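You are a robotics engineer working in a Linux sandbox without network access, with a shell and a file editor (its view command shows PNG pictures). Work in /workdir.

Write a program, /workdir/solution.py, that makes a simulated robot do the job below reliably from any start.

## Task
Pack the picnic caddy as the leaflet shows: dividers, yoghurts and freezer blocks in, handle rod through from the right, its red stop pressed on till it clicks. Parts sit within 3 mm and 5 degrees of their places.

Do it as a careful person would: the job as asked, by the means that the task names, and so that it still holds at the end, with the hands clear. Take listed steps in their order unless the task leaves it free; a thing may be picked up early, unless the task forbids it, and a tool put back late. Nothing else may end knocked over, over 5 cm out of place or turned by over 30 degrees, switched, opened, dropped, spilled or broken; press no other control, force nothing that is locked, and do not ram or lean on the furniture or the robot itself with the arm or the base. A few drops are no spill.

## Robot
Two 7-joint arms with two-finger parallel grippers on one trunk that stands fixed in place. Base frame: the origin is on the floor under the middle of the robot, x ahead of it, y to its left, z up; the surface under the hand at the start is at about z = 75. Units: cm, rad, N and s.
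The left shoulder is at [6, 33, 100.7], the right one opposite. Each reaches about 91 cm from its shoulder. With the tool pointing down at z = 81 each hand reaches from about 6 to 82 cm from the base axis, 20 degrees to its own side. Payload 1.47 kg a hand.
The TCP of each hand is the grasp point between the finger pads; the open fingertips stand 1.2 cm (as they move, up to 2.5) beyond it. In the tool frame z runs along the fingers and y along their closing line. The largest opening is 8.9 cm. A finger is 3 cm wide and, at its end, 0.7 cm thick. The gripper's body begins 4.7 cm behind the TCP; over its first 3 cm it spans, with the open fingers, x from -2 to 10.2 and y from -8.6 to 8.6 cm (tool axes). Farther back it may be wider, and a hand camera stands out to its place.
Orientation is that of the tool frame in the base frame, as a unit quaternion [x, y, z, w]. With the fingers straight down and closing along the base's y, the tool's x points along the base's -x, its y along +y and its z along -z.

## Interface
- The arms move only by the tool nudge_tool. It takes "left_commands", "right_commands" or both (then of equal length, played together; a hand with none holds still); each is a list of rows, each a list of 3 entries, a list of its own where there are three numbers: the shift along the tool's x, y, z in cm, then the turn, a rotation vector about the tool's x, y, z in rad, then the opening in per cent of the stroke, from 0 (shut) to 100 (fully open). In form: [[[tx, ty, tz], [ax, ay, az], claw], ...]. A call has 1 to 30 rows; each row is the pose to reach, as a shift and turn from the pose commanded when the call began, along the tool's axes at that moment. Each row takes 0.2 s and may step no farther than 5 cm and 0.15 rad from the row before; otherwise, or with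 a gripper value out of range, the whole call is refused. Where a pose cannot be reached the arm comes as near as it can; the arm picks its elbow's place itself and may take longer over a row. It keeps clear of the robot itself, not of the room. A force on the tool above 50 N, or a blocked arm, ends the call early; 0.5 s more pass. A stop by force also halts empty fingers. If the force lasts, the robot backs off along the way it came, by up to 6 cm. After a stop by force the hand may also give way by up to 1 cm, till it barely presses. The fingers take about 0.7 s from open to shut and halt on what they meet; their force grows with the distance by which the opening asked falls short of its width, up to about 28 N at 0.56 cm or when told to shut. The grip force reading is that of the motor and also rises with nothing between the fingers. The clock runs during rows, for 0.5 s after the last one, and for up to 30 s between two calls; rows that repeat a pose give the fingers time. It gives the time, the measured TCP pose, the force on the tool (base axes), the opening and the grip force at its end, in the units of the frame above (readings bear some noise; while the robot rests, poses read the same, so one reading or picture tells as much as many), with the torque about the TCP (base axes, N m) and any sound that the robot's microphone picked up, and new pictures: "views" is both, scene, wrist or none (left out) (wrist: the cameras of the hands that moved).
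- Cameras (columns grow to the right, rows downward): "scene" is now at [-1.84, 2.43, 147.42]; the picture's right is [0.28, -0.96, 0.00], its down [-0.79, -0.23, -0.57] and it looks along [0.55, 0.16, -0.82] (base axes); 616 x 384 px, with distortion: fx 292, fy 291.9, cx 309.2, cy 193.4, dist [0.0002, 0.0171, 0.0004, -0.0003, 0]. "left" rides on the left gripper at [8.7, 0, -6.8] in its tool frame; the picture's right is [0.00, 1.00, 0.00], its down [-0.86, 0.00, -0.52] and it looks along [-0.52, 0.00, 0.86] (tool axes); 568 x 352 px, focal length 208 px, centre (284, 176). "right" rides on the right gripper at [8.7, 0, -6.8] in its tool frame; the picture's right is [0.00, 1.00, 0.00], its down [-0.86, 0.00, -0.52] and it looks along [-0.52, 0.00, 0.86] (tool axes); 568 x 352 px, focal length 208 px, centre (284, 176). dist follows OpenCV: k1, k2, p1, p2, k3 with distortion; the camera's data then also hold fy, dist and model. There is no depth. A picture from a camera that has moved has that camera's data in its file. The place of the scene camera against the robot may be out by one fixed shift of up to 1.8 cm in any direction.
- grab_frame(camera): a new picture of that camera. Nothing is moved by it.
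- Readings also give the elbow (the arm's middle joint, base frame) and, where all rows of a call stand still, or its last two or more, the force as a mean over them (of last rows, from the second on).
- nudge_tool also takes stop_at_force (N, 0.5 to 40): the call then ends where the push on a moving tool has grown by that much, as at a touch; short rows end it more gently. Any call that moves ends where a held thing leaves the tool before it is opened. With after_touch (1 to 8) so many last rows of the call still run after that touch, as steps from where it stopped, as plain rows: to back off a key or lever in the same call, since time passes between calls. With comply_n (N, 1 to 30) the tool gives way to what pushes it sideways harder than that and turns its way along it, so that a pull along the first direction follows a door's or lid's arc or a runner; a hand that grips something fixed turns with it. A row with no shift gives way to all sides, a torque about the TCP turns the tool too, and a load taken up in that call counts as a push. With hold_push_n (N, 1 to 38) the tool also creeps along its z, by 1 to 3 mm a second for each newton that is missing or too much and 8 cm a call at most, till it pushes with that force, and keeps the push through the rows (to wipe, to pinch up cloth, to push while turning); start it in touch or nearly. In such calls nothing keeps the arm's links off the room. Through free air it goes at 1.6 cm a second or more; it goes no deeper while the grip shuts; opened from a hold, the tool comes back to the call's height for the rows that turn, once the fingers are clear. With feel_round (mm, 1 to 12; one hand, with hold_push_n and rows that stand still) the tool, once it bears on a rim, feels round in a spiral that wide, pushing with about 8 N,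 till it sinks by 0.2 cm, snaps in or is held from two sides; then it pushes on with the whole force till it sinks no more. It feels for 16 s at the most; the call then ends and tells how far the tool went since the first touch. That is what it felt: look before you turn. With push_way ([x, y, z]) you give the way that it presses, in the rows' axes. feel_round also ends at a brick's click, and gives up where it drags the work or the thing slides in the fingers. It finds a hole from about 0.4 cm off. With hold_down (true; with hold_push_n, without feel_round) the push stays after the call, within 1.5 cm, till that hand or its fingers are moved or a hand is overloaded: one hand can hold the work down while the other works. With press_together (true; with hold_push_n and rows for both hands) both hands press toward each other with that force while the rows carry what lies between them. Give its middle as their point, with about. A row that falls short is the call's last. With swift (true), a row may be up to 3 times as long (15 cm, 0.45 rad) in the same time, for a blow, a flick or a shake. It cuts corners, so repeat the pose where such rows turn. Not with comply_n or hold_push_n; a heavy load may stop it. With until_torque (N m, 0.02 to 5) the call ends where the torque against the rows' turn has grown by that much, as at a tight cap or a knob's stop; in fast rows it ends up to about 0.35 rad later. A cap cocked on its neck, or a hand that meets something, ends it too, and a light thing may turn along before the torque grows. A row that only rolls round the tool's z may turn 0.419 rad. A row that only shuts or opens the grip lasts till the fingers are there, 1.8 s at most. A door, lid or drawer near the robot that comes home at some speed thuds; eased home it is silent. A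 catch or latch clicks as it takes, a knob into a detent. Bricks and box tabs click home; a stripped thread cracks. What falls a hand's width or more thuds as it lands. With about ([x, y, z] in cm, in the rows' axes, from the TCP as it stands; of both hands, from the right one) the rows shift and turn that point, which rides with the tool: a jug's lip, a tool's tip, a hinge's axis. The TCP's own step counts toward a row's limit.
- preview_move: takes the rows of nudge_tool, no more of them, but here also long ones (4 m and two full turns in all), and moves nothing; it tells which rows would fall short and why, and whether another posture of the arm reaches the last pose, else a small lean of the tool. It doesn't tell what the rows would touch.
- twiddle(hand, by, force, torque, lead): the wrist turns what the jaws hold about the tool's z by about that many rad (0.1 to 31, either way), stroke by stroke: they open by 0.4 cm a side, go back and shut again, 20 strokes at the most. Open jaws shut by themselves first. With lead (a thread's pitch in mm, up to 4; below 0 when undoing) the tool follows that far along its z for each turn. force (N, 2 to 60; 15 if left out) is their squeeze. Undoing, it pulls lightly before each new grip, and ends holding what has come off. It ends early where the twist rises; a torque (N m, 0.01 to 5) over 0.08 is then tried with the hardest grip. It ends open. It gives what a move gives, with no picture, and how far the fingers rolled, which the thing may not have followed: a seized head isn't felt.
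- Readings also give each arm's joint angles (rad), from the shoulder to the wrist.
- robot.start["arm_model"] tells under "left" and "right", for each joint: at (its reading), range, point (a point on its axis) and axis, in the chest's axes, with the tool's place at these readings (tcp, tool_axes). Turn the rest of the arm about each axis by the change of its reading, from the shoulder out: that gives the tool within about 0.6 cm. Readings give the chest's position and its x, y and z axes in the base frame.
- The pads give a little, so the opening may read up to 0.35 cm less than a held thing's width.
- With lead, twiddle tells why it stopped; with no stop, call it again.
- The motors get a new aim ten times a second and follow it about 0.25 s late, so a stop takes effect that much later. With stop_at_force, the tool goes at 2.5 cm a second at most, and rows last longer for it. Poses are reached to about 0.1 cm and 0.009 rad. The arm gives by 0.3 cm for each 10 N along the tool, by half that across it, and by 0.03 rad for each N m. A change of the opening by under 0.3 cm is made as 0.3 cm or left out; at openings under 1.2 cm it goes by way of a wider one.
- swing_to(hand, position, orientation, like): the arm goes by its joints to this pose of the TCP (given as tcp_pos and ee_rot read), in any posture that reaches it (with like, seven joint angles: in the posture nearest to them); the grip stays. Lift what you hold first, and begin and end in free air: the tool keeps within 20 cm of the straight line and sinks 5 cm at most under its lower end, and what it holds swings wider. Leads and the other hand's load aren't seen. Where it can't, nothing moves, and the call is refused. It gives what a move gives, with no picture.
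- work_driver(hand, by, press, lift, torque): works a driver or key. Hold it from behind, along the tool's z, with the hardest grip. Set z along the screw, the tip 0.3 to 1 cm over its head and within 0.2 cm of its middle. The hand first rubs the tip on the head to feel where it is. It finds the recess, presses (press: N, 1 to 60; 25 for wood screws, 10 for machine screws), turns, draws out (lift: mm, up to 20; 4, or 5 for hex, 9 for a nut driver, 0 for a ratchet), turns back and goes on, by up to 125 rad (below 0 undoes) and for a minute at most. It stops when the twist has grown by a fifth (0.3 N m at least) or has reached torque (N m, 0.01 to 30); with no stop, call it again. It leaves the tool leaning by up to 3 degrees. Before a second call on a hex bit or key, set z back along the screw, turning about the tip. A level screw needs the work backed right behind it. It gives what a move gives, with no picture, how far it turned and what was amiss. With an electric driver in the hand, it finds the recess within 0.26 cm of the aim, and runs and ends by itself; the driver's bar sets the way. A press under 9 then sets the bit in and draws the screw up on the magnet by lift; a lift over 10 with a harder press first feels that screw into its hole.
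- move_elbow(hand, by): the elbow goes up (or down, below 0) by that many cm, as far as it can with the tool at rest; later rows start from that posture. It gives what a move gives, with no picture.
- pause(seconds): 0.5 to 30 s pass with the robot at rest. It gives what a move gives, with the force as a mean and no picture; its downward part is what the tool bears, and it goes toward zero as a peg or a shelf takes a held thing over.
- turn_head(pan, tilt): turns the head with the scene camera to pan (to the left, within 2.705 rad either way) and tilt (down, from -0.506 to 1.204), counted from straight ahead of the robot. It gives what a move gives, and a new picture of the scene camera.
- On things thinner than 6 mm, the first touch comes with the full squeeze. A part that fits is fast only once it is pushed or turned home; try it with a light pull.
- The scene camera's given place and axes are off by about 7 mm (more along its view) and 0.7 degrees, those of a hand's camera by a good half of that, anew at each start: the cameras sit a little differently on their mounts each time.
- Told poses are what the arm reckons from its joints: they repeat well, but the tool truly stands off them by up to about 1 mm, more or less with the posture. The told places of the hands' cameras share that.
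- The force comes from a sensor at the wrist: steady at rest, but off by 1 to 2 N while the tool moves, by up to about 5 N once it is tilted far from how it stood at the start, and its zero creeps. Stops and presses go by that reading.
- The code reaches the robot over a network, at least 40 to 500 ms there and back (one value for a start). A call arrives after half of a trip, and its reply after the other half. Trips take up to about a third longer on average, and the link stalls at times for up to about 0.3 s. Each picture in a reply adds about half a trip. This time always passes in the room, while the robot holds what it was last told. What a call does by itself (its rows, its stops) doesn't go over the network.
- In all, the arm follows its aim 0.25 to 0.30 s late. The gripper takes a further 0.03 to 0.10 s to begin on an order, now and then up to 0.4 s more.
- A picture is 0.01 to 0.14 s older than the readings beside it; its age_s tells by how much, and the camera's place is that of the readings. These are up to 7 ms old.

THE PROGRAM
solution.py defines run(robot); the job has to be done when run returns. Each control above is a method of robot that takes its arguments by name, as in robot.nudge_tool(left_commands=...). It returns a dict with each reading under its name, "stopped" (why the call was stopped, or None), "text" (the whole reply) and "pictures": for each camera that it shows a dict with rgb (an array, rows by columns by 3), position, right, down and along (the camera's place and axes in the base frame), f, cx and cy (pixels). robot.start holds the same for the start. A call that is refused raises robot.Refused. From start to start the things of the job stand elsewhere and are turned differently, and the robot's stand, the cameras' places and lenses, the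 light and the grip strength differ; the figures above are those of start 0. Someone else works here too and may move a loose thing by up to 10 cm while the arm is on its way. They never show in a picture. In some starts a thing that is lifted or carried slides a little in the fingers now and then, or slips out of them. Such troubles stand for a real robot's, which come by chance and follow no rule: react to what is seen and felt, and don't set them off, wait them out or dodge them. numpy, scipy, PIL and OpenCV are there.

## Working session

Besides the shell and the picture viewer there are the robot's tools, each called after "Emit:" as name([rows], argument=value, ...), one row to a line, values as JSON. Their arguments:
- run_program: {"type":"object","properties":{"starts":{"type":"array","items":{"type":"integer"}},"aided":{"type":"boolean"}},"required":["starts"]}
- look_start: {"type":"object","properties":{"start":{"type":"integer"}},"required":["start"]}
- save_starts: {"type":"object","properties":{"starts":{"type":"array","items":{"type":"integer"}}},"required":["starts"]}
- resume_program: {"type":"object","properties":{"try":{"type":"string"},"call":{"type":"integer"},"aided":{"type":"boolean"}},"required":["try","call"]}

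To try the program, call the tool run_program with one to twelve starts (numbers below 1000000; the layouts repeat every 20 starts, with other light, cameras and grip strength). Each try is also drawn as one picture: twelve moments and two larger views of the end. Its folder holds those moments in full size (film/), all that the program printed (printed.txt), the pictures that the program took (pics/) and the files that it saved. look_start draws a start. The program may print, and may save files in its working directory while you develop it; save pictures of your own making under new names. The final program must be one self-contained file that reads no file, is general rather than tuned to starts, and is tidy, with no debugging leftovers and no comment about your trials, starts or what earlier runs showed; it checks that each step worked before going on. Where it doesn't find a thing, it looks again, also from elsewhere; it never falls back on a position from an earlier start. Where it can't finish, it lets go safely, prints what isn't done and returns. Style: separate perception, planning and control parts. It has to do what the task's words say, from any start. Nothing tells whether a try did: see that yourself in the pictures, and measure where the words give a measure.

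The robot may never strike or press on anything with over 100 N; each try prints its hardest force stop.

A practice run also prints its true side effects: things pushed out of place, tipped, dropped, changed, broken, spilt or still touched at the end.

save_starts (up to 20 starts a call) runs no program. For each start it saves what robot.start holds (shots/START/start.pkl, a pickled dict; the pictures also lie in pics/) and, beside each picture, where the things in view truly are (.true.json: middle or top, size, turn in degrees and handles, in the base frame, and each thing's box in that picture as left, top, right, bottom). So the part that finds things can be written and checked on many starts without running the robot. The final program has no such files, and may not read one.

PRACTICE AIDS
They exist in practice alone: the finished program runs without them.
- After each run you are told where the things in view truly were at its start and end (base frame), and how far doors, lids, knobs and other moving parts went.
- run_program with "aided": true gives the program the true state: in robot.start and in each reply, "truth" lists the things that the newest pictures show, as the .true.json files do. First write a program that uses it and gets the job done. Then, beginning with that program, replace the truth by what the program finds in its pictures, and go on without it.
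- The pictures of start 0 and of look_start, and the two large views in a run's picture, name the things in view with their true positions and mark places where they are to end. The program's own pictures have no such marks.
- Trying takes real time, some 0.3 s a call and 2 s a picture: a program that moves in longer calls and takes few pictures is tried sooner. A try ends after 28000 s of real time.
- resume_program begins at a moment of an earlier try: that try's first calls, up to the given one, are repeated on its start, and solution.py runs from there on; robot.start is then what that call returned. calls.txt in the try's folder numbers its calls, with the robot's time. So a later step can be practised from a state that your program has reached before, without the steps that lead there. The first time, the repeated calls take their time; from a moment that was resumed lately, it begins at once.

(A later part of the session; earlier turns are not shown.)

View /tmp/m.png

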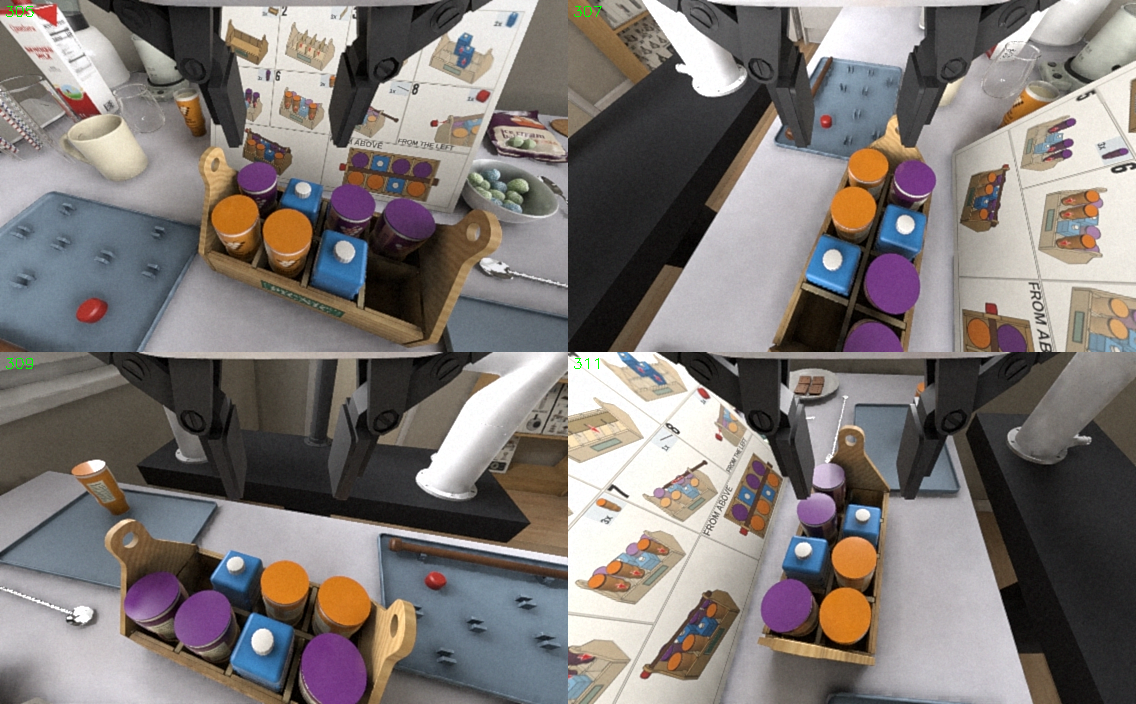

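```bash
cd /workdir; ls; wc -l src/*.py; ls runs | tail -20; ls old dev
```

```text
__pycache__
dev
m0.png
m1.png
m2.png
old
pics
runs
shots
solution.py
src
start0
summ.py
   212 src/a_geom.py
   162 src/b_kit.py
   348 src/c_fit.py
   259 src/d_find.py
   263 src/d_table.py
   217 src/e_plan.py
   386 src/e_ways.py
   123 src/f_arms.py
   229 src/g_pilot.py
   469 src/h_job.py
  2668 total
050_start1017
050_start1018
050_start1019
050_start1020
050_start1021
050_start1022
050_start1023
051_start1014
051_start1016
051_start1017
052_start1014
053_start2017
054_start1017
055_start1014
056_start1014
057_start1014
058_start3000
058_start3005
058_start3007
058_start3016
dev:
allmock.sh
ba.py
build.py
c1.py
c10.py
c2.py
c3.py
c4.py
c5.py
c6.py
c7.py
c8.py
c9.py
camstats.pkl
cfg.py
drop.py
drop2.py
ed.py
err_src.py
feat.pkl
final_err.py
from.cfg
he_left14.npy
he_right14.npy
hooks.py
jumps.py
k1.py
k10.py
k11.py
k12.py
k13.py
k14.py
k15.py
k16.py
k17.py
k2.py
k20.py
k21.py
k22.py
k23.py
k24.py
k25.py
k26.py
k3.py
k4.py
k5.py
k6.py
k7.py
k8.py
k9.py
lib0.py
lib1.py
m1.py
m10.py
m11.py
m12.py
m14.pkl
m2.py
m3.py
m4.py
m5.py
m6.py
m7.py
m8.py
m9.py
meas.py
measure.py
mock.py
mont.py
moved.py
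p1.py
p2.py
p3.py
p4.py
place_err.py
prof.py
q1.py
r1.py
r2.py
r3.py
reach.py
reach2.py
rect.py
s1.py
t1.py
t2.py
t3.py
t4.py
t5.py
t_far.py
t_from.py
t_peek.py
t_slip.py
t_truth.py
t_unwind.py
truth.cfg
views.py
w1.py
who_moved.py

old:
final_041.py
final_050.py
g_job_draft.py
hooks_v1.py
src_012
src_020
src_021
src_021pre
src_022
src_023
src_028
src_031
src_038
src_039
src_040
src_045
src_047
src_050
src_v1
```

```bash
cd /workdir; cp -r src old/src_058; cat src/a_geom.py src/b_kit.py
```

```text
"""Packs the picnic caddy: dividers, freezer blocks, yoghurts, the handle rod and its stop.

Perception finds things by colour and fits their known shapes to the edges in the pictures.
Planning chooses hands, grips and paths. Control moves the arms by eye and by feel.
The job, at the end of the file, takes the leaflet's steps in order and checks each one.

Lengths are in cm and angles in degrees, unless a name or a docstring says otherwise.
A pose is a 4 x 4 matrix.
"""

from collections import namedtuple
from functools import lru_cache, partial
from itertools import product

import cv2
import numpy as np
from scipy.linalg import block_diag
from scipy.ndimage import maximum_filter
from scipy.spatial import ConvexHull
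from scipy.spatial.transform import Rotation

# ======================================================================================
# Geometry
# ======================================================================================

X, Y, Z = np.eye(3)


class Trouble(Exception):
    """A step did not work out."""


def unit(v):
    v = np.asarray(v, float)
    return v / np.maximum(np.linalg.norm(v, axis=-1, keepdims=True), 1e-12)


def rotation(vector):
    return Rotation.from_rotvec(np.array(vector, float)).as_matrix()


def rotvec(matrix):
    return Rotation.from_matrix(matrix[:3, :3]).as_rotvec()


def pose(position=(0, 0, 0), matrix=np.eye(3)):
    result = np.eye(4)
    result[:3, :3], result[:3, 3] = matrix[:3, :3], position
    return result


def shift(x=0.0, y=0.0, z=0.0):
    return pose((x, y, z))


def turn(axis, degrees):
    return pose(matrix=rotation(np.radians(degrees) * np.asarray(axis, float)))


def flat(x, y, z, yaw):
    return shift(x, y, z) @ turn(Z, yaw)


def inverse(frame):
    return pose(-frame[:3, :3].T @ frame[:3, 3], frame[:3, :3].T)


def apply(frame, points):
    return np.asarray(points, float) @ frame[:3, :3].T + frame[:3, 3]


def adjoint(frame):
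    """Turns a small shift and turn in a frame's own axes into one in its parent's."""
    axes = frame[:3, :3]
    return np.block([[axes, np.cross(frame[:3, 3], axes.T).T], [np.zeros((3, 3)), axes]])


def moved(frame, offset):
    """The frame shifted along the base's axes."""
    return pose(frame[:3, 3] + offset, frame)


def spun(frame, toward):
    """The frame turned about its z axis till its x axis points toward a direction, as nearly as it can."""
    return frame @ turn(Z, np.degrees(np.arctan2(toward @ frame[:3, 1], toward @ frame[:3, 0])))


def yaw_of(frame):
    return float(np.degrees(np.arctan2(frame[1, 0], frame[0, 0])))


def wrap(angle, period=360.0):
    return (angle + period / 2) % period - period / 2


def angle_between(a, b):
    return float(np.degrees(np.arccos(np.clip(unit(a) @ unit(b), -1, 1))))


def gap(a, b):
    """Distance and angle between two poses."""
    return (float(np.linalg.norm(a[:3, 3] - b[:3, 3])),
            float(np.degrees(np.linalg.norm(rotvec(inverse(a) @ b)))))


def box(xs, ys, zs):
    return np.array([(x, y, z) for x in xs for y in ys for z in zs], float)


def ring(radius, z, count):
    angles = np.arange(count) * 2 * np.pi / count
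    return np.c_[radius * np.cos(angles), radius * np.sin(angles), np.full(count, z)]


def blunt_box(xs, ys, zs, chamfer):
    inner = [np.array(span) + [chamfer, -chamfer] for span in (xs, ys, zs)]
    return np.vstack([box(xs, *inner[1:]), box(inner[0], ys, inner[2]), box(*inner[:2], zs)])


class Solids:
    """A union of convex solids, each given by its corners."""

    def __init__(self, corners):
        self.corners = [np.asarray(c, float) for c in corners]
        hulls = [np.unique(ConvexHull(c).equations.round(5), axis=0) for c in self.corners]
        self.planes = np.tile([0.0, 0, 0, -1], (len(hulls), max(map(len, hulls)), 1))
        for row, hull in zip(self.planes, hulls):
            row[:len(hull)] = hull
        self.normals = self.planes[..., :3].reshape(-1, 3).T.astype('f4')
        self.low, self.high = np.vstack(self.corners).min(0), np.vstack(self.corners).max(0)

    def depth(self, points):
        """Roughly the signed distance of each point from the surface, below 0 inside."""
        heights = (points @ self.normals).reshape(len(points), *self.planes.shape[:2])
        return (heights + self.planes[..., 3]).max(2).min(1)

    def may_block(self, eye, points):
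        """Whether the line from the eye to each point passes through the bounding box."""
        crossings = (np.array([self.low, self.high]) - eye)[:, None] / (points - eye + 1e-9)
        return np.maximum(crossings.min(0).max(1), 0) < np.minimum(crossings.max(0).min(1), 1)

    def blocks(self, eye, points, margin=0.08):
        """Whether the line from the eye to each point passes through a solid."""
        rays = (points - eye).astype('f4')
        rate = (rays @ self.normals).reshape(len(points), *self.planes.shape[:2])
        rate[rate == 0] = 1e-9
        crossing = -(self.planes[..., :3] @ eye + self.planes[..., 3]).astype('f4') / rate
        enter = np.where(rate < 0, crossing, 0).max(2)
        leave = np.where(rate > 0, crossing, 1).min(2)
        length = np.linalg.norm(rays, axis=1)[:, None]
        return ((np.minimum(leave, 1) - np.maximum(enter, 0)) * length > margin).any(1)


class Shape(Solids):
    """Solids together with points along the edges that a camera can see."""

    def __init__(self, corners, spacing=0.4, rims=(), profile=None):
        super().__init__(corners)
        self.profile, self.spacing = profile, spacing
        found = [] if profile is not None else [self._sharp_edges()]
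        for radius, frame in rims:
            circle = ring(radius, 0, max(16, int(2 * np.pi * radius / spacing)))
            found.append((apply(frame, circle), unit(np.cross(Z, circle)) @ frame[:3, :3].T))
        self.points, self.tangents = (np.vstack(part) for part in zip(*found))
        hoops = [ring(radius, z, 8) for a, b in zip(profile or [], (profile or [])[1:])
                 for radius, z in np.linspace(a, b, 2 + int((b[1] - a[1]) / 1.2))[1:-1]]
        self.skeleton = np.vstack([self.points, *self.corners, *hoops])

    def _sharp_edges(self):
        points, tangents = [], []
        for corners in self.corners:
            hull = ConvexHull(corners)
            for face, neighbours in enumerate(hull.neighbors):
                for other in neighbours[neighbours > face]:
                    if hull.equations[face, :3] @ hull.equations[other, :3] < 0.999:
                        a, b = corners[np.intersect1d(hull.simplices[face], hull.simplices[other])]
                        count = max(1, round(np.linalg.norm(b - a) / self.spacing))
                        points.append(a + np.outer((np.arange(count) + 0.5) / count, b - a))
                        tangents.append(np.tile(unit(b - a), (count, 1)))
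        points, tangents = np.vstack(points), np.vstack(tangents)
        across = unit(np.cross(tangents, [0.31, 0.57, 0.76]))
        filled = np.mean([self.depth(points + 0.02 * (c * across + s * np.cross(tangents, across))) < 0
                          for c, s, _ in ring(1, 0, 20)], axis=0)
        return points[filled < 0.42], tangents[filled < 0.42]

    def edges(self, eye):
        """Edge points and their tangents, with the outline of a round shape seen from the eye."""
        points, tangents = [self.points], [self.tangents]
        profile = self.profile or []
        for (r0, z0), (r1, z1) in zip(profile, profile[1:]):
            if z1 - z0 < 0.3:
                continue
            cosine = (r0 + (r1 - r0) / (z1 - z0) * (eye[2] - z0)) / max(np.hypot(*eye[:2]), 1e-6)
            if abs(cosine) >= 1:
                continue
            count = max(1, round((z1 - z0) / self.spacing))
            for side in (-1, 1):
                angle = np.arctan2(eye[1], eye[0]) + side * np.arccos(cosine)
                out = np.array([np.cos(angle), np.sin(angle), 0])
                a, b = r0 * out + z0 * Z, r1 * out + z1 * Z
                points.append(a + np.outer((np.arange(count) + 0.5) / count, b - a))
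                tangents.append(np.tile(unit(b - a), (count, 1)))
        return np.vstack(points), np.vstack(tangents)


def turned_shape(profile, rims, spacing):
    """A shape that is round about its z axis, from (radius, height) pairs."""
    slices = [np.vstack([ring(r0, z0, 16), ring(r1, z1, 16)])
              for (r0, z0), (r1, z1) in zip(profile, profile[1:]) if z1 > z0]
    circles = [(profile[i][0], shift(z=profile[i][1])) for i in rims]
    return Shape(slices, spacing, circles, profile)


# ======================================================================================
# The kit and the gripper
# ======================================================================================
# The caddy's frame lies on the table under its middle: x to the right and y to the back,
# for someone who faces its label. Every part's frame lies in the part's middle.

CADDY_HALF_LENGTH, CADDY_HALF_WIDTH = 12.14, 6.24
GABLE_INSIDE, WALL_INSIDE, LINER = 11.49, 5.75, 0.3
WALL_TOP, FLOOR_TOP = 5.48, 0.7
GROOVE_WIDTH, GROOVES = 0.6, (-5.68, 0.0, 5.68)
HOLE_HEIGHT, HOLE_RADIUS, CADDY_HEIGHT = 14.04, 0.74, 15.8
DIVIDER_HEIGHT, DIVIDER_THICKNESS = 4.8, 0.5
ROD_TIP, ROD_SHOULDER, ROD_NECK, ROD_END = -13.5, -12.4, 12.1, 13.5
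CAP_FOOT, CAP_WIDTH = 3.97, 1.76
TABLE_TOP, TRAY_FLOOR, TRAY_RIM, ROD_CRADLE = 75.0, 0.4, 1.2, 0.48


def caddy_shape():
    half, wide, slot = CADDY_HALF_LENGTH, CADDY_HALF_WIDTH, GROOVE_WIDTH / 2
    ear = [(1.72, 11.0)] + [(1.72 * c, CADDY_HEIGHT - 1.72 * (1 - s)) for c, s, _ in ring(1, 0, 24)[:7]]
    roof = [(wide, 0), (wide, 5.83), (1.7, 12.28)]
    corners = [box((-half, half), (-wide, wide), (0, FLOOR_TOP))]
    holes = []
    stops = [-GABLE_INSIDE - slot, *GROOVES, GABLE_INSIDE + slot]
    for s in (-1, 1):
        faces = (s * GABLE_INSIDE, s * half)
        for outline in (roof, ear):
            corners.append([(x, t * y, z) for x in faces for y, z in outline for t in (-1, 1)])
        holes += [(HOLE_RADIUS, shift(x, 0, HOLE_HEIGHT) @ turn(Y, 90)) for x in faces]
        corners.append(box((-half, half), (s * WALL_INSIDE, s * wide), (0, WALL_TOP)))
        for a, b in zip(stops, stops[1:]):
            corners.append(box((a + slot, b - slot), (s * (WALL_INSIDE - LINER), s * WALL_INSIDE),
                               (0, WALL_TOP)))
        for t in (-1, 1):
            corners.append(box((s * (GABLE_INSIDE - LINER), s * GABLE_INSIDE),
                               (t * slot, t * WALL_INSIDE), (0, WALL_TOP)))
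    return Shape(corners, 0.5, holes)


def divider_shape(length, slots, side):
    """A plate along x, with slots from its middle to its upper (side 1) or lower edge."""
    faces, edge, slot = np.array([-0.5, 0.5]) * DIVIDER_THICKNESS, side * DIVIDER_HEIGHT / 2, 0.29
    stops = [-length / 2 - slot, *slots, length / 2 + slot]
    teeth = [box((a + slot, b - slot), faces, (0, edge)) for a, b in zip(stops, stops[1:])]
    return Shape([box((-length / 2, length / 2), faces, (0, -edge))] + teeth, 0.3)


def tray_shape():
    outline = [(15 - 1.2 * (1 - c), 10.5 - 1.2 * (1 - s)) for c, s, _ in ring(1, 0, 12)[:4]]
    floor = [(i * x, j * y, z) for x, y in outline for i in (-1, 1) for j in (-1, 1) for z in (0, TRAY_FLOOR)]
    rims = [box((-14, 14), (s * 10.1, s * 10.5), (0, TRAY_RIM)) for s in (-1, 1)]
    rims += [box((s * 14.6, s * 15), (-9.5, 9.5), (0, TRAY_RIM)) for s in (-1, 1)]
    return Shape([floor] + rims, 1.0)


def clips_shape():
    """What holds the dividers and the rod on the left tray."""
    clips = [(x, 3.2, 0.65) for x in (-11.1, -3.7, 3.7, 11.1)] + [(x, -1.8, 0.65) for x in (-11.1, -3.7)]
    clips += [(x, y, half) for x in (-8.4, 8.4) for y, half in ((8.0, 0.65), (-7.2, 1.15))]
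    return Shape([box((x - 0.7, x + 0.7), (y - half, y + half), (0, 2.0)) for x, y, half in clips], 0.7)


def backdrop_shape():
    """The room kept for the leaflet, which leans back, and for whatever stands beside it."""
    slabs = [[(x, y, z) for x in (-18, 18) for z in (low, low + 7) for y in (22 + 0.42 * z, 45)]
             for low in range(0, 28, 7)]
    sides = [box((18 * s, 80 * s), (y, 45), (0, z)) for s in (-1, 1) for y, z in ((22, 18), (25.5, 28))]
    return Shape(slabs + sides, 20)


def yoghurt_shape(*radii):
    return turned_shape(list(zip(radii, (-4.9, -3.65, -1.65, -0.3, 1.5, 3.4, 4.9))), (0, 6), 0.4)


SHAPES = {
    'caddy': caddy_shape(),
    'tray': tray_shape(),
    'clips': clips_shape(),
    'backdrop': backdrop_shape(),
    'leeway': Shape([box((-CADDY_HALF_LENGTH - 8, CADDY_HALF_LENGTH + 8), (-10, 10), (0, CADDY_HEIGHT))], 20),
    'short divider': divider_shape(11.4, (0.0,), 1),
    'long divider': divider_shape(22.8, GROOVES, -1),
    'freezer block': Shape([blunt_box((-2.17, 2.17), (-2.17, 2.17), (-4.85, CAP_FOOT), 0.24),
                            np.vstack([ring(CAP_WIDTH / 2, z, 12) for z in (3.9, 4.85)])], 0.45),
    'grape yoghurt': yoghurt_shape(1.69, 1.83, 2.21, 2.16, 2.28, 2.3, 2.35),
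    'orange yoghurt': yoghurt_shape(1.7, 1.85, 2.24, 2.18, 2.33, 2.39, 2.36),
    'rod': turned_shape([(0.3, ROD_TIP), (0.41, ROD_TIP + 0.12), (0.41, ROD_SHOULDER), (0.55, ROD_SHOULDER),
                         (0.675, ROD_SHOULDER + 0.13), (0.675, ROD_NECK), (1.125, ROD_NECK),
                         (1.125, ROD_END - 0.35), (0.8, ROD_END)], (0, 1, 4, 6, 7, 8), 0.3),
    'stop': turned_shape([(1.15, -0.9), (1.15, 0.62), (0.87, 0.9)], (0, 1, 2), 0.2),
}

WIDTHS = {'caddy': 0.8, 'short divider': 0.5, 'long divider': 0.5, 'freezer block': 4.34,
          'grape yoghurt': 4.48, 'orange yoghurt': 4.65, 'rod': 1.35, 'stop': 2.3}
COUNTS = {'orange yoghurt': 3, 'grape yoghurt': 3, 'freezer block': 2, 'long divider': 1, 'short divider': 3,
          'rod': 1, 'stop': 1}


def cell(kind, column, row):
    return shift(5.68 * (column - 2.5), 2.84 * row, FLOOR_TOP - SHAPES[kind].low[2])


def rod_place(tip):
    """The rod's pose in line with the holes, with its tip at this x."""
    return shift(tip - ROD_TIP, 0, HOLE_HEIGHT) @ turn(Y, 90)


def stop_place(short):
    """The stop's pose in line with the threaded rod, this far short of home."""
    return shift(ROD_SHOULDER + 0.04 - 0.9 - short, 0, HOLE_HEIGHT - 0.065) @ turn(Y, -90)


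BACK, FRONT = 1, -1
DIVIDERS = ([('short divider', flat(x, 0, FLOOR_TOP + DIVIDER_HEIGHT / 2, 90)) for x in GROOVES]
            + [('long divider', shift(z=FLOOR_TOP + DIVIDER_HEIGHT / 2))])
ITEMS = [(kind, cell(kind, column, row)) for kind, row, columns in (
    ('freezer block', BACK, (2,)), ('freezer block', FRONT, (3,)),
    ('grape yoghurt', BACK, (1, 3, 4)), ('orange yoghurt', FRONT, (1, 2, 4))) for column in columns]
ROD_HOME, STOP_HOME = rod_place(CADDY_HALF_LENGTH - ROD_NECK + ROD_TIP), stop_place(0)
PLACES = DIVIDERS + ITEMS + [('rod', ROD_HOME), ('stop', STOP_HOME)]

FULL_OPENING = 8.89
PAD_HALF_WIDTH, PAD_THICKNESS, PAD_LENGTH = 1.5, 0.65, 3.8
PAD_MIDDLE = 1.6 * Z
CAMERA_PLACE = np.array([8.7, 0, -6.8])


def fingertip(opening):
    """How far the fingertips stand beyond the TCP; they swing on links."""
    return float(np.sqrt(5.5 ** 2 - (opening / 2 - 0.9) ** 2) - 2.95)


def gripper_corners(opening):
    """The gripper in its tool frame: the two pads first, the camera last."""
    half, tip = opening / 2, fingertip(opening)
    knuckle, knuckle_z = np.interp(opening, (0, 2.5, 5.2, 8.9), (5.1, 5.9, 6.9, 8.3)), -3.7 - 0.35 * opening
    pads, links = [], []
    for s in (-1, 1):
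        pads.append(box((-PAD_HALF_WIDTH, PAD_HALF_WIDTH), (s * half, s * (half + PAD_THICKNESS)),
                        (tip - PAD_LENGTH, tip)))
        links.append(box((-0.85, 0.85), (s * (half + 0.3), s * (half + 1.3)), (tip - 4.5, tip - 1.0)))
        outline = [(half + 0.3, tip - 3.8), (half + 1.7, tip - 3.8), (knuckle, knuckle_z),
                   (4.5, -8.5), (1.5, -8.5), (0.9 + 0.3 * half, -4.7)]
        links.append([(x, s * y, z) for y, z in outline for x in (-1.3, 1.3)])
    body = np.vstack([box((-2.3, 2.9), (-5, 5), (-4.7,)), box((-3.6, 3.6), (-5, 5), (-11, -16))])
    return pads + links + [body, box((-5.5, -2), (-2, 2), (-7.5, -12)), box((6.5, 10.2), (-2, 2), (-6.2, -9.5))]


WRIST = box((-4.5, 4.5), (-4.5, 4.5), (-16, -28))


@lru_cache(None)
def gripper_shape(opening):
    """The gripper with the wrist behind it."""
    return Shape(gripper_corners(opening) + [WRIST], 0.5)


def arm_solids(tool, opening, elbow, with_camera):
    """A gripper and the forearm that leads to it, in the tool frame."""
    forearm = np.vstack([joint + box(*[(-6, 6)] * 3) for joint in (-25 * Z, apply(inverse(tool), elbow))])
    return Solids(gripper_corners(opening)[:None if with_camera else -1] + [WRIST, forearm])
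```

```bash
cd /workdir; cat src/c_fit.py
```

```text
# ======================================================================================
# Perception: cameras and model fitting
# ======================================================================================

HANDS = ('left', 'right')
OPPONENT = np.array([[0.33, 0.34, 0.33], [0.8, -0.8, 0.0], [0.4, 0.4, -0.8]], 'f4')

# Hue and its tolerance, then the least and the greatest depth of colour, against the table's white.
TINTS = {
    'tray': (150, 30, 0.07, 0.28),
    'caddy': (-63, 9, 0.27, 0.75),
    'label': (-130, 30, 0.14, 1.0),
    'short divider': (-72, 10, 0.14, 0.40),
    'long divider': (-72, 10, 0.14, 0.40),
    'freezer block': (148, 16, 0.28, 2.0),
    'grape yoghurt': (24, 38, 0.14, 2.0),
    'orange yoghurt': (-59, 21, 0.22, 2.0),
    'rod': (-43, 12, 0.22, 0.65),
    'stop': (-6, 12, 0.5, 2.0),
}


class Mount:
    """What is known of one camera: the error of its told place, and its colour cast."""

    def __init__(self, spread):
        self.error = np.eye(4)
        self.spread = np.array(spread, float)
        self.gains = np.ones(3, 'f4')


class View:
    """One picture, with the camera's pose and the state of both hands."""

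    def __init__(self, name, picture, mount, tools, openings, elbows):
        self.name, self.mount, self.tools = name, mount, tools
        self.rgb = np.asarray(picture['rgb'])
        axes = np.array([picture[key] for key in ('right', 'down', 'along')], float).T
        self.told = pose(picture['position'], Rotation.from_matrix(axes).as_matrix())
        self.focal = np.array([picture['f'], picture.get('fy', picture['f'])], float)
        self.centre = np.array([picture['cx'], picture['cy']], float) - 0.5
        if picture.get('dist') is not None:
            lens = np.array([[self.focal[0], 0, self.centre[0]], [0, self.focal[1], self.centre[1]], [0, 0, 1]])
            self.rgb = cv2.undistort(self.rgb, lens, np.array(picture['dist'], float))
        self.size = np.array(self.rgb.shape[1::-1])
        self.colours = self.rgb.astype('f4') @ OPPONENT.T
        self.wobble, self.likenesses = np.eye(4), {}
        self.arms = [(arm_solids(tools[hand], openings[hand], elbows[hand], hand != name), tools[hand])
                     for hand in HANDS]

    @property
    def camera(self):
        return self.told @ self.mount.error @ self.wobble

    def project(self, points):
        """Pixels of points in the base frame, and whether they fall inside the picture."""
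        local = apply(inverse(self.camera), points)
        pixels = local[..., :2] / np.maximum(local[..., 2:], 0.1) * self.focal + self.centre
        inside = (local[..., 2] > 1) & ((pixels > 3) & (pixels < self.size - 4)).all(-1)
        return pixels, inside

    def rays(self, pixels):
        local = (np.asarray(pixels, float) - self.centre) / self.focal
        return np.concatenate([local, np.ones_like(local[..., :1])], -1) @ self.camera[:3, :3].T

    def likeness(self, kind):
        """How much each pixel has the colour of a kind of thing, from 0 to 1."""
        if kind not in self.likenesses:
            logs = np.log(cv2.GaussianBlur(self.rgb.astype('f4'), (0, 0), 0.7) * self.mount.gains + 12)
            red, blue = logs[..., 0] - logs[..., 1], logs[..., 2] - logs[..., 1]
            hue, tolerance, least, greatest = TINTS[kind]
            depth = np.hypot(red, blue)
            margins = ((tolerance - np.abs(wrap(np.degrees(np.arctan2(blue, red)) - hue))) / 6,
                       (depth - least) / 0.05, (greatest - depth) / 0.1)
            self.likenesses[kind] = np.clip(np.minimum.reduce(margins) + 0.5, 0, 1)
        return self.likenesses[kind]

    def on_level(self, pixels, height):
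        """Where the pixels' rays meet a horizontal plane."""
        rays, eye = self.rays(pixels), self.camera[:3, 3]
        return eye + rays * ((height - eye[2]) / np.minimum(rays[..., 2:], -1e-3))


class Body:
    """A thing with a pose: in the base frame, a hand's tool frame or another body's frame."""

    def __init__(self, kind, frame, carrier=None):
        self.kind, self.shape, self.pose, self.carrier = kind, SHAPES[kind], frame, carrier
        self.origin = frame
        self.support, self.tint, self.hollow, self.shown = 0.0, 0.0, 0.0, False
        self.doubts, self.corrections = 0, 0

    def at(self, tools=None):
        """The pose in the base frame, with the hands at these poses."""
        if self.carrier in HANDS:
            return tools[self.carrier] @ self.pose
        return self.carrier.at(tools) @ self.pose if self.carrier else self.pose

    def stiffness(self, spread):
        """Inverse covariance in the body's axes, of a spread in its carrier's axes.

        A held body turns about the pads, any other about its own origin. A round one keeps its spin.
        """
        pivot = PAD_MIDDLE if self.carrier in HANDS else self.pose[:3, 3]
        rates = adjoint(shift(*-pivot) @ self.pose) / spread[:, None]
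        return rates.T @ rates + np.diag([0, 0, 0, 0, 0, 1e7 * bool(self.shape.profile)])


def sample(image, pixels, method=cv2.INTER_LINEAR):
    pixels = pixels.astype('f4')
    return cv2.remap(image, pixels[..., 0], pixels[..., 1], method)


def holder(body):
    """The hand that carries a body, if any."""
    return holder(body.carrier) if isinstance(body.carrier, Body) else body.carrier


def hidden(view, points, others, margin=0.08):
    """Which points in the base frame lie behind an arm or one of the bodies."""
    result = np.zeros(len(points), bool)
    eye = view.camera[:3, 3]
    for solids, frame in view.arms + [(body.shape, body.at(view.tools)) for body in others]:
        back = inverse(frame)
        local_eye, local = apply(back, eye), apply(back, points)
        near = ~result & solids.may_block(local_eye, local)
        if near.any():
            result[near] = solids.blocks(local_eye, local[near], margin)
    return result


class Trace:
    """The edge points of a body that one view shows."""

    def __init__(self, view, body, others):
        self.view, self.body = view, body
        frame, eye = body.at(view.tools), view.camera[:3, 3]
        local_eye = apply(inverse(frame), eye)
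        points, tangents = body.shape.edges(local_eye)
        keep = view.project(apply(frame, points))[1]
        keep[keep] = ~body.shape.blocks(local_eye, points[keep])
        points, tangents = points[keep], tangents[keep]
        rays = points - local_eye
        sideways = unit(np.cross(rays, tangents)) * np.linalg.norm(rays, axis=1)[:, None] / view.focal[0]
        keep = np.abs((unit(rays) * tangents).sum(1)) < 0.97
        for offset in (-2, 2):
            keep &= ~hidden(view, apply(frame, points + offset * sideways), others, 0.3)
        covered = [body.shape.blocks(local_eye, local_eye + 3 * (rays + offset * sideways), 0.0)
                   for offset in (-0.7, 0.7)]
        tangents = np.where((covered[1] & ~covered[0])[:, None], -tangents, tangents)
        self.points, self.tangents = points[keep], tangents[keep]
        self.outline = (covered[0] != covered[1])[keep]

    def place(self):
        """Camera-frame points, pixels and pixel normals, which point outward on the outline."""
        view = self.view
        frame = inverse(view.camera) @ self.body.at(view.tools)
        local = apply(frame, self.points)
        normals = unit(np.cross(local, self.tangents @ frame[:3, :3].T)[:, :2])
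        return local, local[:, :2] / local[:, 2:] * view.focal + view.centre, normals, frame

    def measure(self, reach):
        """Look along each normal for the edge; keep where it is and how distinct."""
        _, pixels, normals, _ = self.place()
        step = 0.5 if reach < 5 else 1.0
        offsets = np.arange(-np.ceil(reach / step) - 2, np.ceil(reach / step) + 3) * step
        along = normals[:, ::-1] * [1, -1]
        profile = 0
        for tap in (-1.2, 0, 1.2):
            at = ((pixels + tap * along)[:, None] + offsets[:, None] * normals[:, None]).astype('f4')
            profile = profile + cv2.remap(self.view.colours, at[..., 0], at[..., 1], cv2.INTER_CUBIC,
                                          borderMode=cv2.BORDER_REPLICATE) / 3
        slope = np.linalg.norm(profile[:, 2:] - profile[:, :-2], axis=2) / (2 * step)
        before, middle, after = slope[:, :-2], slope[:, 1:-1], slope[:, 2:]
        peaks = np.where((middle >= before) & (middle > after), middle, 0)
        best = (peaks * np.exp(-0.5 * (offsets[2:-2] / (0.6 * reach)) ** 2)).argmax(1)
        a, b, c = (values[np.arange(len(best)), best] for values in (before, peaks, after))
        found = offsets[2:-2][best] + step * np.clip(0.5 * (a - c) / np.minimum(a - 2 * b + c, -1e-6), -0.5, 0.5)
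        self.targets = pixels + found[:, None] * normals
        self.strength = b ** 2 / (b ** 2 + 8.0 ** 2)

    def linearise(self):
        """Residuals in pixels, and their rates for a small motion of the body and of the camera."""
        local, pixels, normals, frame = self.place()
        lateral = normals * self.view.focal / local[:, 2:]
        rate = np.c_[lateral, -(lateral * local[:, :2]).sum(1) / local[:, 2]]
        turned = rate @ frame[:3, :3]
        return (((self.targets - pixels) * normals).sum(1),
                np.c_[turned, np.cross(self.points, turned)], -np.c_[rate, np.cross(local, rate)])


def spreads(x, y, z, about_x, about_y, about_z):
    return np.array([x, y, z, *np.radians([about_x, about_y, about_z])])


VIEW_WOBBLE = spreads(0.05, 0.05, 0.05, 0.1, 0.1, 0.1)
LEAST_SUPPORT, CLEAR_SUPPORT, AMPLE_SUPPORT = 0.55, 0.75, 0.92


def fit(views, free, others=(), mounts=(), reaches=(4, 3, 2, 2, 1.5)):
    """Move bodies, and camera mounts, till the bodies' edges lie on those in the views.

    free maps each body to how far it may be from its present pose, along and about its
    carrier's axes. Each body's support becomes the share of its outline that was found in place,
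    or less where its colour is lacking.
    """
    slots = ([(body, 'pose', body.stiffness(spread)) for body, spread in free.items()]
             + [(mount, 'error', np.diag(mount.spread ** -2)) for mount in mounts]
             + [(view, 'wobble', np.diag(VIEW_WOBBLE ** -2)) for view in views])
    index = {id(owner): np.arange(6 * i, 6 * i + 6) for i, (owner, _, _) in enumerate(slots)}
    for view in views:
        view.wobble = np.eye(4)
    origins = [np.eye(4) if field == 'error' else getattr(owner, field) for owner, field, _ in slots]
    stiffness = block_diag(*[block for _, _, block in slots])
    everything = list(dict.fromkeys([*free, *others]))
    for reach in reaches:
        traces = [Trace(view, body, [other for other in everything if other is not body])
                  for view in views for body in free]
        traces = [trace for trace in traces if len(trace.points) > 3]
        for trace in traces:
            trace.measure(reach)
        for scale in (0.6 * reach, 0.3 * reach, 0.25 * reach):
            strays = [inverse(origin) @ getattr(owner, field) for origin, (owner, field, _) in zip(origins, slots)]
            matrix = stiffness.copy()
            vector = -stiffness @ np.concatenate([np.r_[stray[:3, 3], rotvec(stray)] for stray in strays])
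            for trace in traces:
                residual, by_body, by_camera = trace.linearise()
                weight = trace.strength * np.where(trace.outline, 1.0, 0.4) / (1 + (residual / scale) ** 2)
                terms = [(trace.body, by_body), (trace.view, by_camera), (trace.view.mount, by_camera),
                         (trace.body.carrier, by_body @ adjoint(inverse(trace.body.pose)))]
                columns = np.concatenate([index[id(owner)] for owner, _ in terms if id(owner) in index])
                rates = np.hstack([rate for owner, rate in terms if id(owner) in index])
                matrix[np.ix_(columns, columns)] += rates.T @ (weight[:, None] * rates)
                vector[columns] += rates.T @ (weight * residual)
            for (owner, field, _), step in zip(slots, np.linalg.solve(matrix, vector).reshape(-1, 6)):
                setattr(owner, field, getattr(owner, field) @ pose(step[:3], rotation(step[3:])))
    for body in free:
        own = [trace for trace in traces if trace.body is body]
        body.tint, body.shown = tint(own), sum(trace.outline.sum() for trace in own) > 20
        body.support = support(own) * min(1.0, 0.4 + 4 * body.tint)
    return traces


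def runs_lengthwise(shape, tangents):
    return np.abs(tangents[:, np.argmax(shape.high - shape.low)]) > 0.8


def tint(traces):
    """The share of the pixels just inside an outline that have the body's colour."""
    total, count = 0.0, 1e-6
    for trace in traces:
        _, pixels, normals, _ = trace.place()
        total += sample(trace.view.likeness(trace.body.kind), (pixels - 2 * normals)[None])[0] @ trace.outline
        count += trace.outline.sum()
    return float(total / count)


def support(traces):
    """The share of an outline that was found in place.

    Its ends count as much as its long sides, and each view about as much as any other.
    """
    total, weight = 0.0, 1e-6
    for trace in traces:
        hits = (np.abs(trace.linearise()[0]) < 1.0) & (trace.strength > 0.15)
        lengthwise = runs_lengthwise(trace.body.shape, trace.tangents)
        for group in (hits[trace.outline & lengthwise], hits[trace.outline & ~lengthwise]):
            total += group.sum() / (len(group) + 15)
            weight += len(group) / (len(group) + 15)
    return float(total / weight)


def merit(body):
    """How well a fitted body's outline and colour agree with the views; standing on its head is less likely."""
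    return body.support + 0.5 * body.tint + 2 * body.hollow - 0.05 * (body.pose[2, 2] < -0.9 and not holder(body))


def edge_maps(view, blur):
    """For each of eight directions, how distinct an edge across it lies within so many pixels."""
    colours = cv2.GaussianBlur(view.colours, (0, 0), 0.8)
    across, down = (cv2.Sobel(colours, -1, dx, 1 - dx, scale=0.125) for dx in (1, 0))
    whole = (across ** 2 + down ** 2).sum(2) + 1e-6
    maps = []
    for c, s, _ in ring(1, 0, 16)[:8]:
        share = ((c * across + s * down) ** 2).sum(2)
        maps.append(cv2.dilate((share / (share + 5.0 ** 2) * (share / whole) ** 3).astype('f4'),
                               np.ones((2 * blur + 1,) * 2)))
    return np.array(maps)


def scan(views, body, others, count=3):
    """The likeliest poses of a body that slid and turned a little: on the table, or between the pads."""
    plane = shift(*PAD_MIDDLE) @ turn(X, 90) if body.carrier in HANDS else pose(body.pose[:3, 3])
    in_plane = inverse(plane) @ body.pose
    radius = np.linalg.norm(apply(in_plane, body.shape.skeleton)[:, :2], axis=1).max()
    spins = body.shape.profile and abs(in_plane[2, 2]) > 0.95
    angles = np.linspace(-24, 24, 2 * round(1.7 * radius) + 1) if not spins else [0.0]
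    slides = np.stack(np.meshgrid(*[np.linspace(-2, 2, 21)] * 2, [0], indexing='ij'), -1).reshape(-1, 3)
    scores = np.zeros((len(angles), len(slides)))
    for view in views:
        trace, frame = Trace(view, body, others), body.at(view.tools) @ inverse(in_plane)
        if trace.outline.sum() < 10:
            continue
        maps = edge_maps(view, int(np.ceil(0.1 * view.focal[0] / gap(frame, view.camera)[0])))
        points, tangents = trace.points[trace.outline], trace.tangents[trace.outline]
        lengthwise = runs_lengthwise(body.shape, tangents)
        weights = 1 / (np.where(lengthwise, lengthwise.sum(), (~lengthwise).sum()) + 15)
        for row, angle in zip(scores, angles):
            turned = frame @ turn(Z, angle) @ in_plane
            ways = view.project(apply(turned, points + 0.1 * tangents))[0] - view.project(apply(turned, points))[0]
            directions = np.round(np.arctan2(ways[:, 0], -ways[:, 1]) * 8 / np.pi).astype(int) % 8
            pixels, inside = view.project(apply(turned, points) + (slides @ frame[:3, :3].T)[:, None])
            columns, lines = np.moveaxis(np.where(inside[..., None], pixels.round(), 0).astype(int), -1, 0)
            row += (maps[directions, lines, columns] * inside) @ weights
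    scores = scores.reshape(len(angles), 21, 21)
    peaks = np.argwhere(scores >= maximum_filter(scores, 5))
    return [plane @ shift(*slides[21 * i + j]) @ turn(Z, angles[k]) @ in_plane
            for k, i, j in sorted(peaks, key=lambda peak: -scores[tuple(peak)])[:count]]


def apparent_shift(views, body, frame):
    """By how many pixels a body would move in the views, at the most, if it had another pose."""
    change = inverse(body.pose) @ frame
    points = [body.shape.low * Z, body.shape.high * Z] if body.shape.profile else np.vstack(body.shape.corners)
    shifts = [0.0]
    for view in views:
        (a, inside), (b, _) = (view.project(apply(body.at(view.tools) @ t, points)) for t in (np.eye(4), change))
        shifts += list(np.linalg.norm(a - b, axis=1)[inside])
    return max(shifts)


def try_around(views, body, origin, others, spread, margin):
    """Fit a body anew from the likeliest poses near one.

    A pose elsewhere has to look different, and better by a margin.
    """
    first = body.pose
    fits = [(merit(body) + margin, body.pose, body.support, body.tint)]
    body.pose = origin
    for body.pose in scan(views, body, others):
        fit(views, {body: spread}, others, reaches=(4, 3, 2, 1.5))
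        same = np.less(gap(first, body.pose), (0.5, 3)).all()
        if body.shown and (same or apparent_shift(views, body, first) > 3):
            fits.append((merit(body) + margin * same, body.pose, body.support, body.tint))
    _, body.pose, body.support, body.tint = max(fits, key=lambda option: option[0])
    body.shown = True
```

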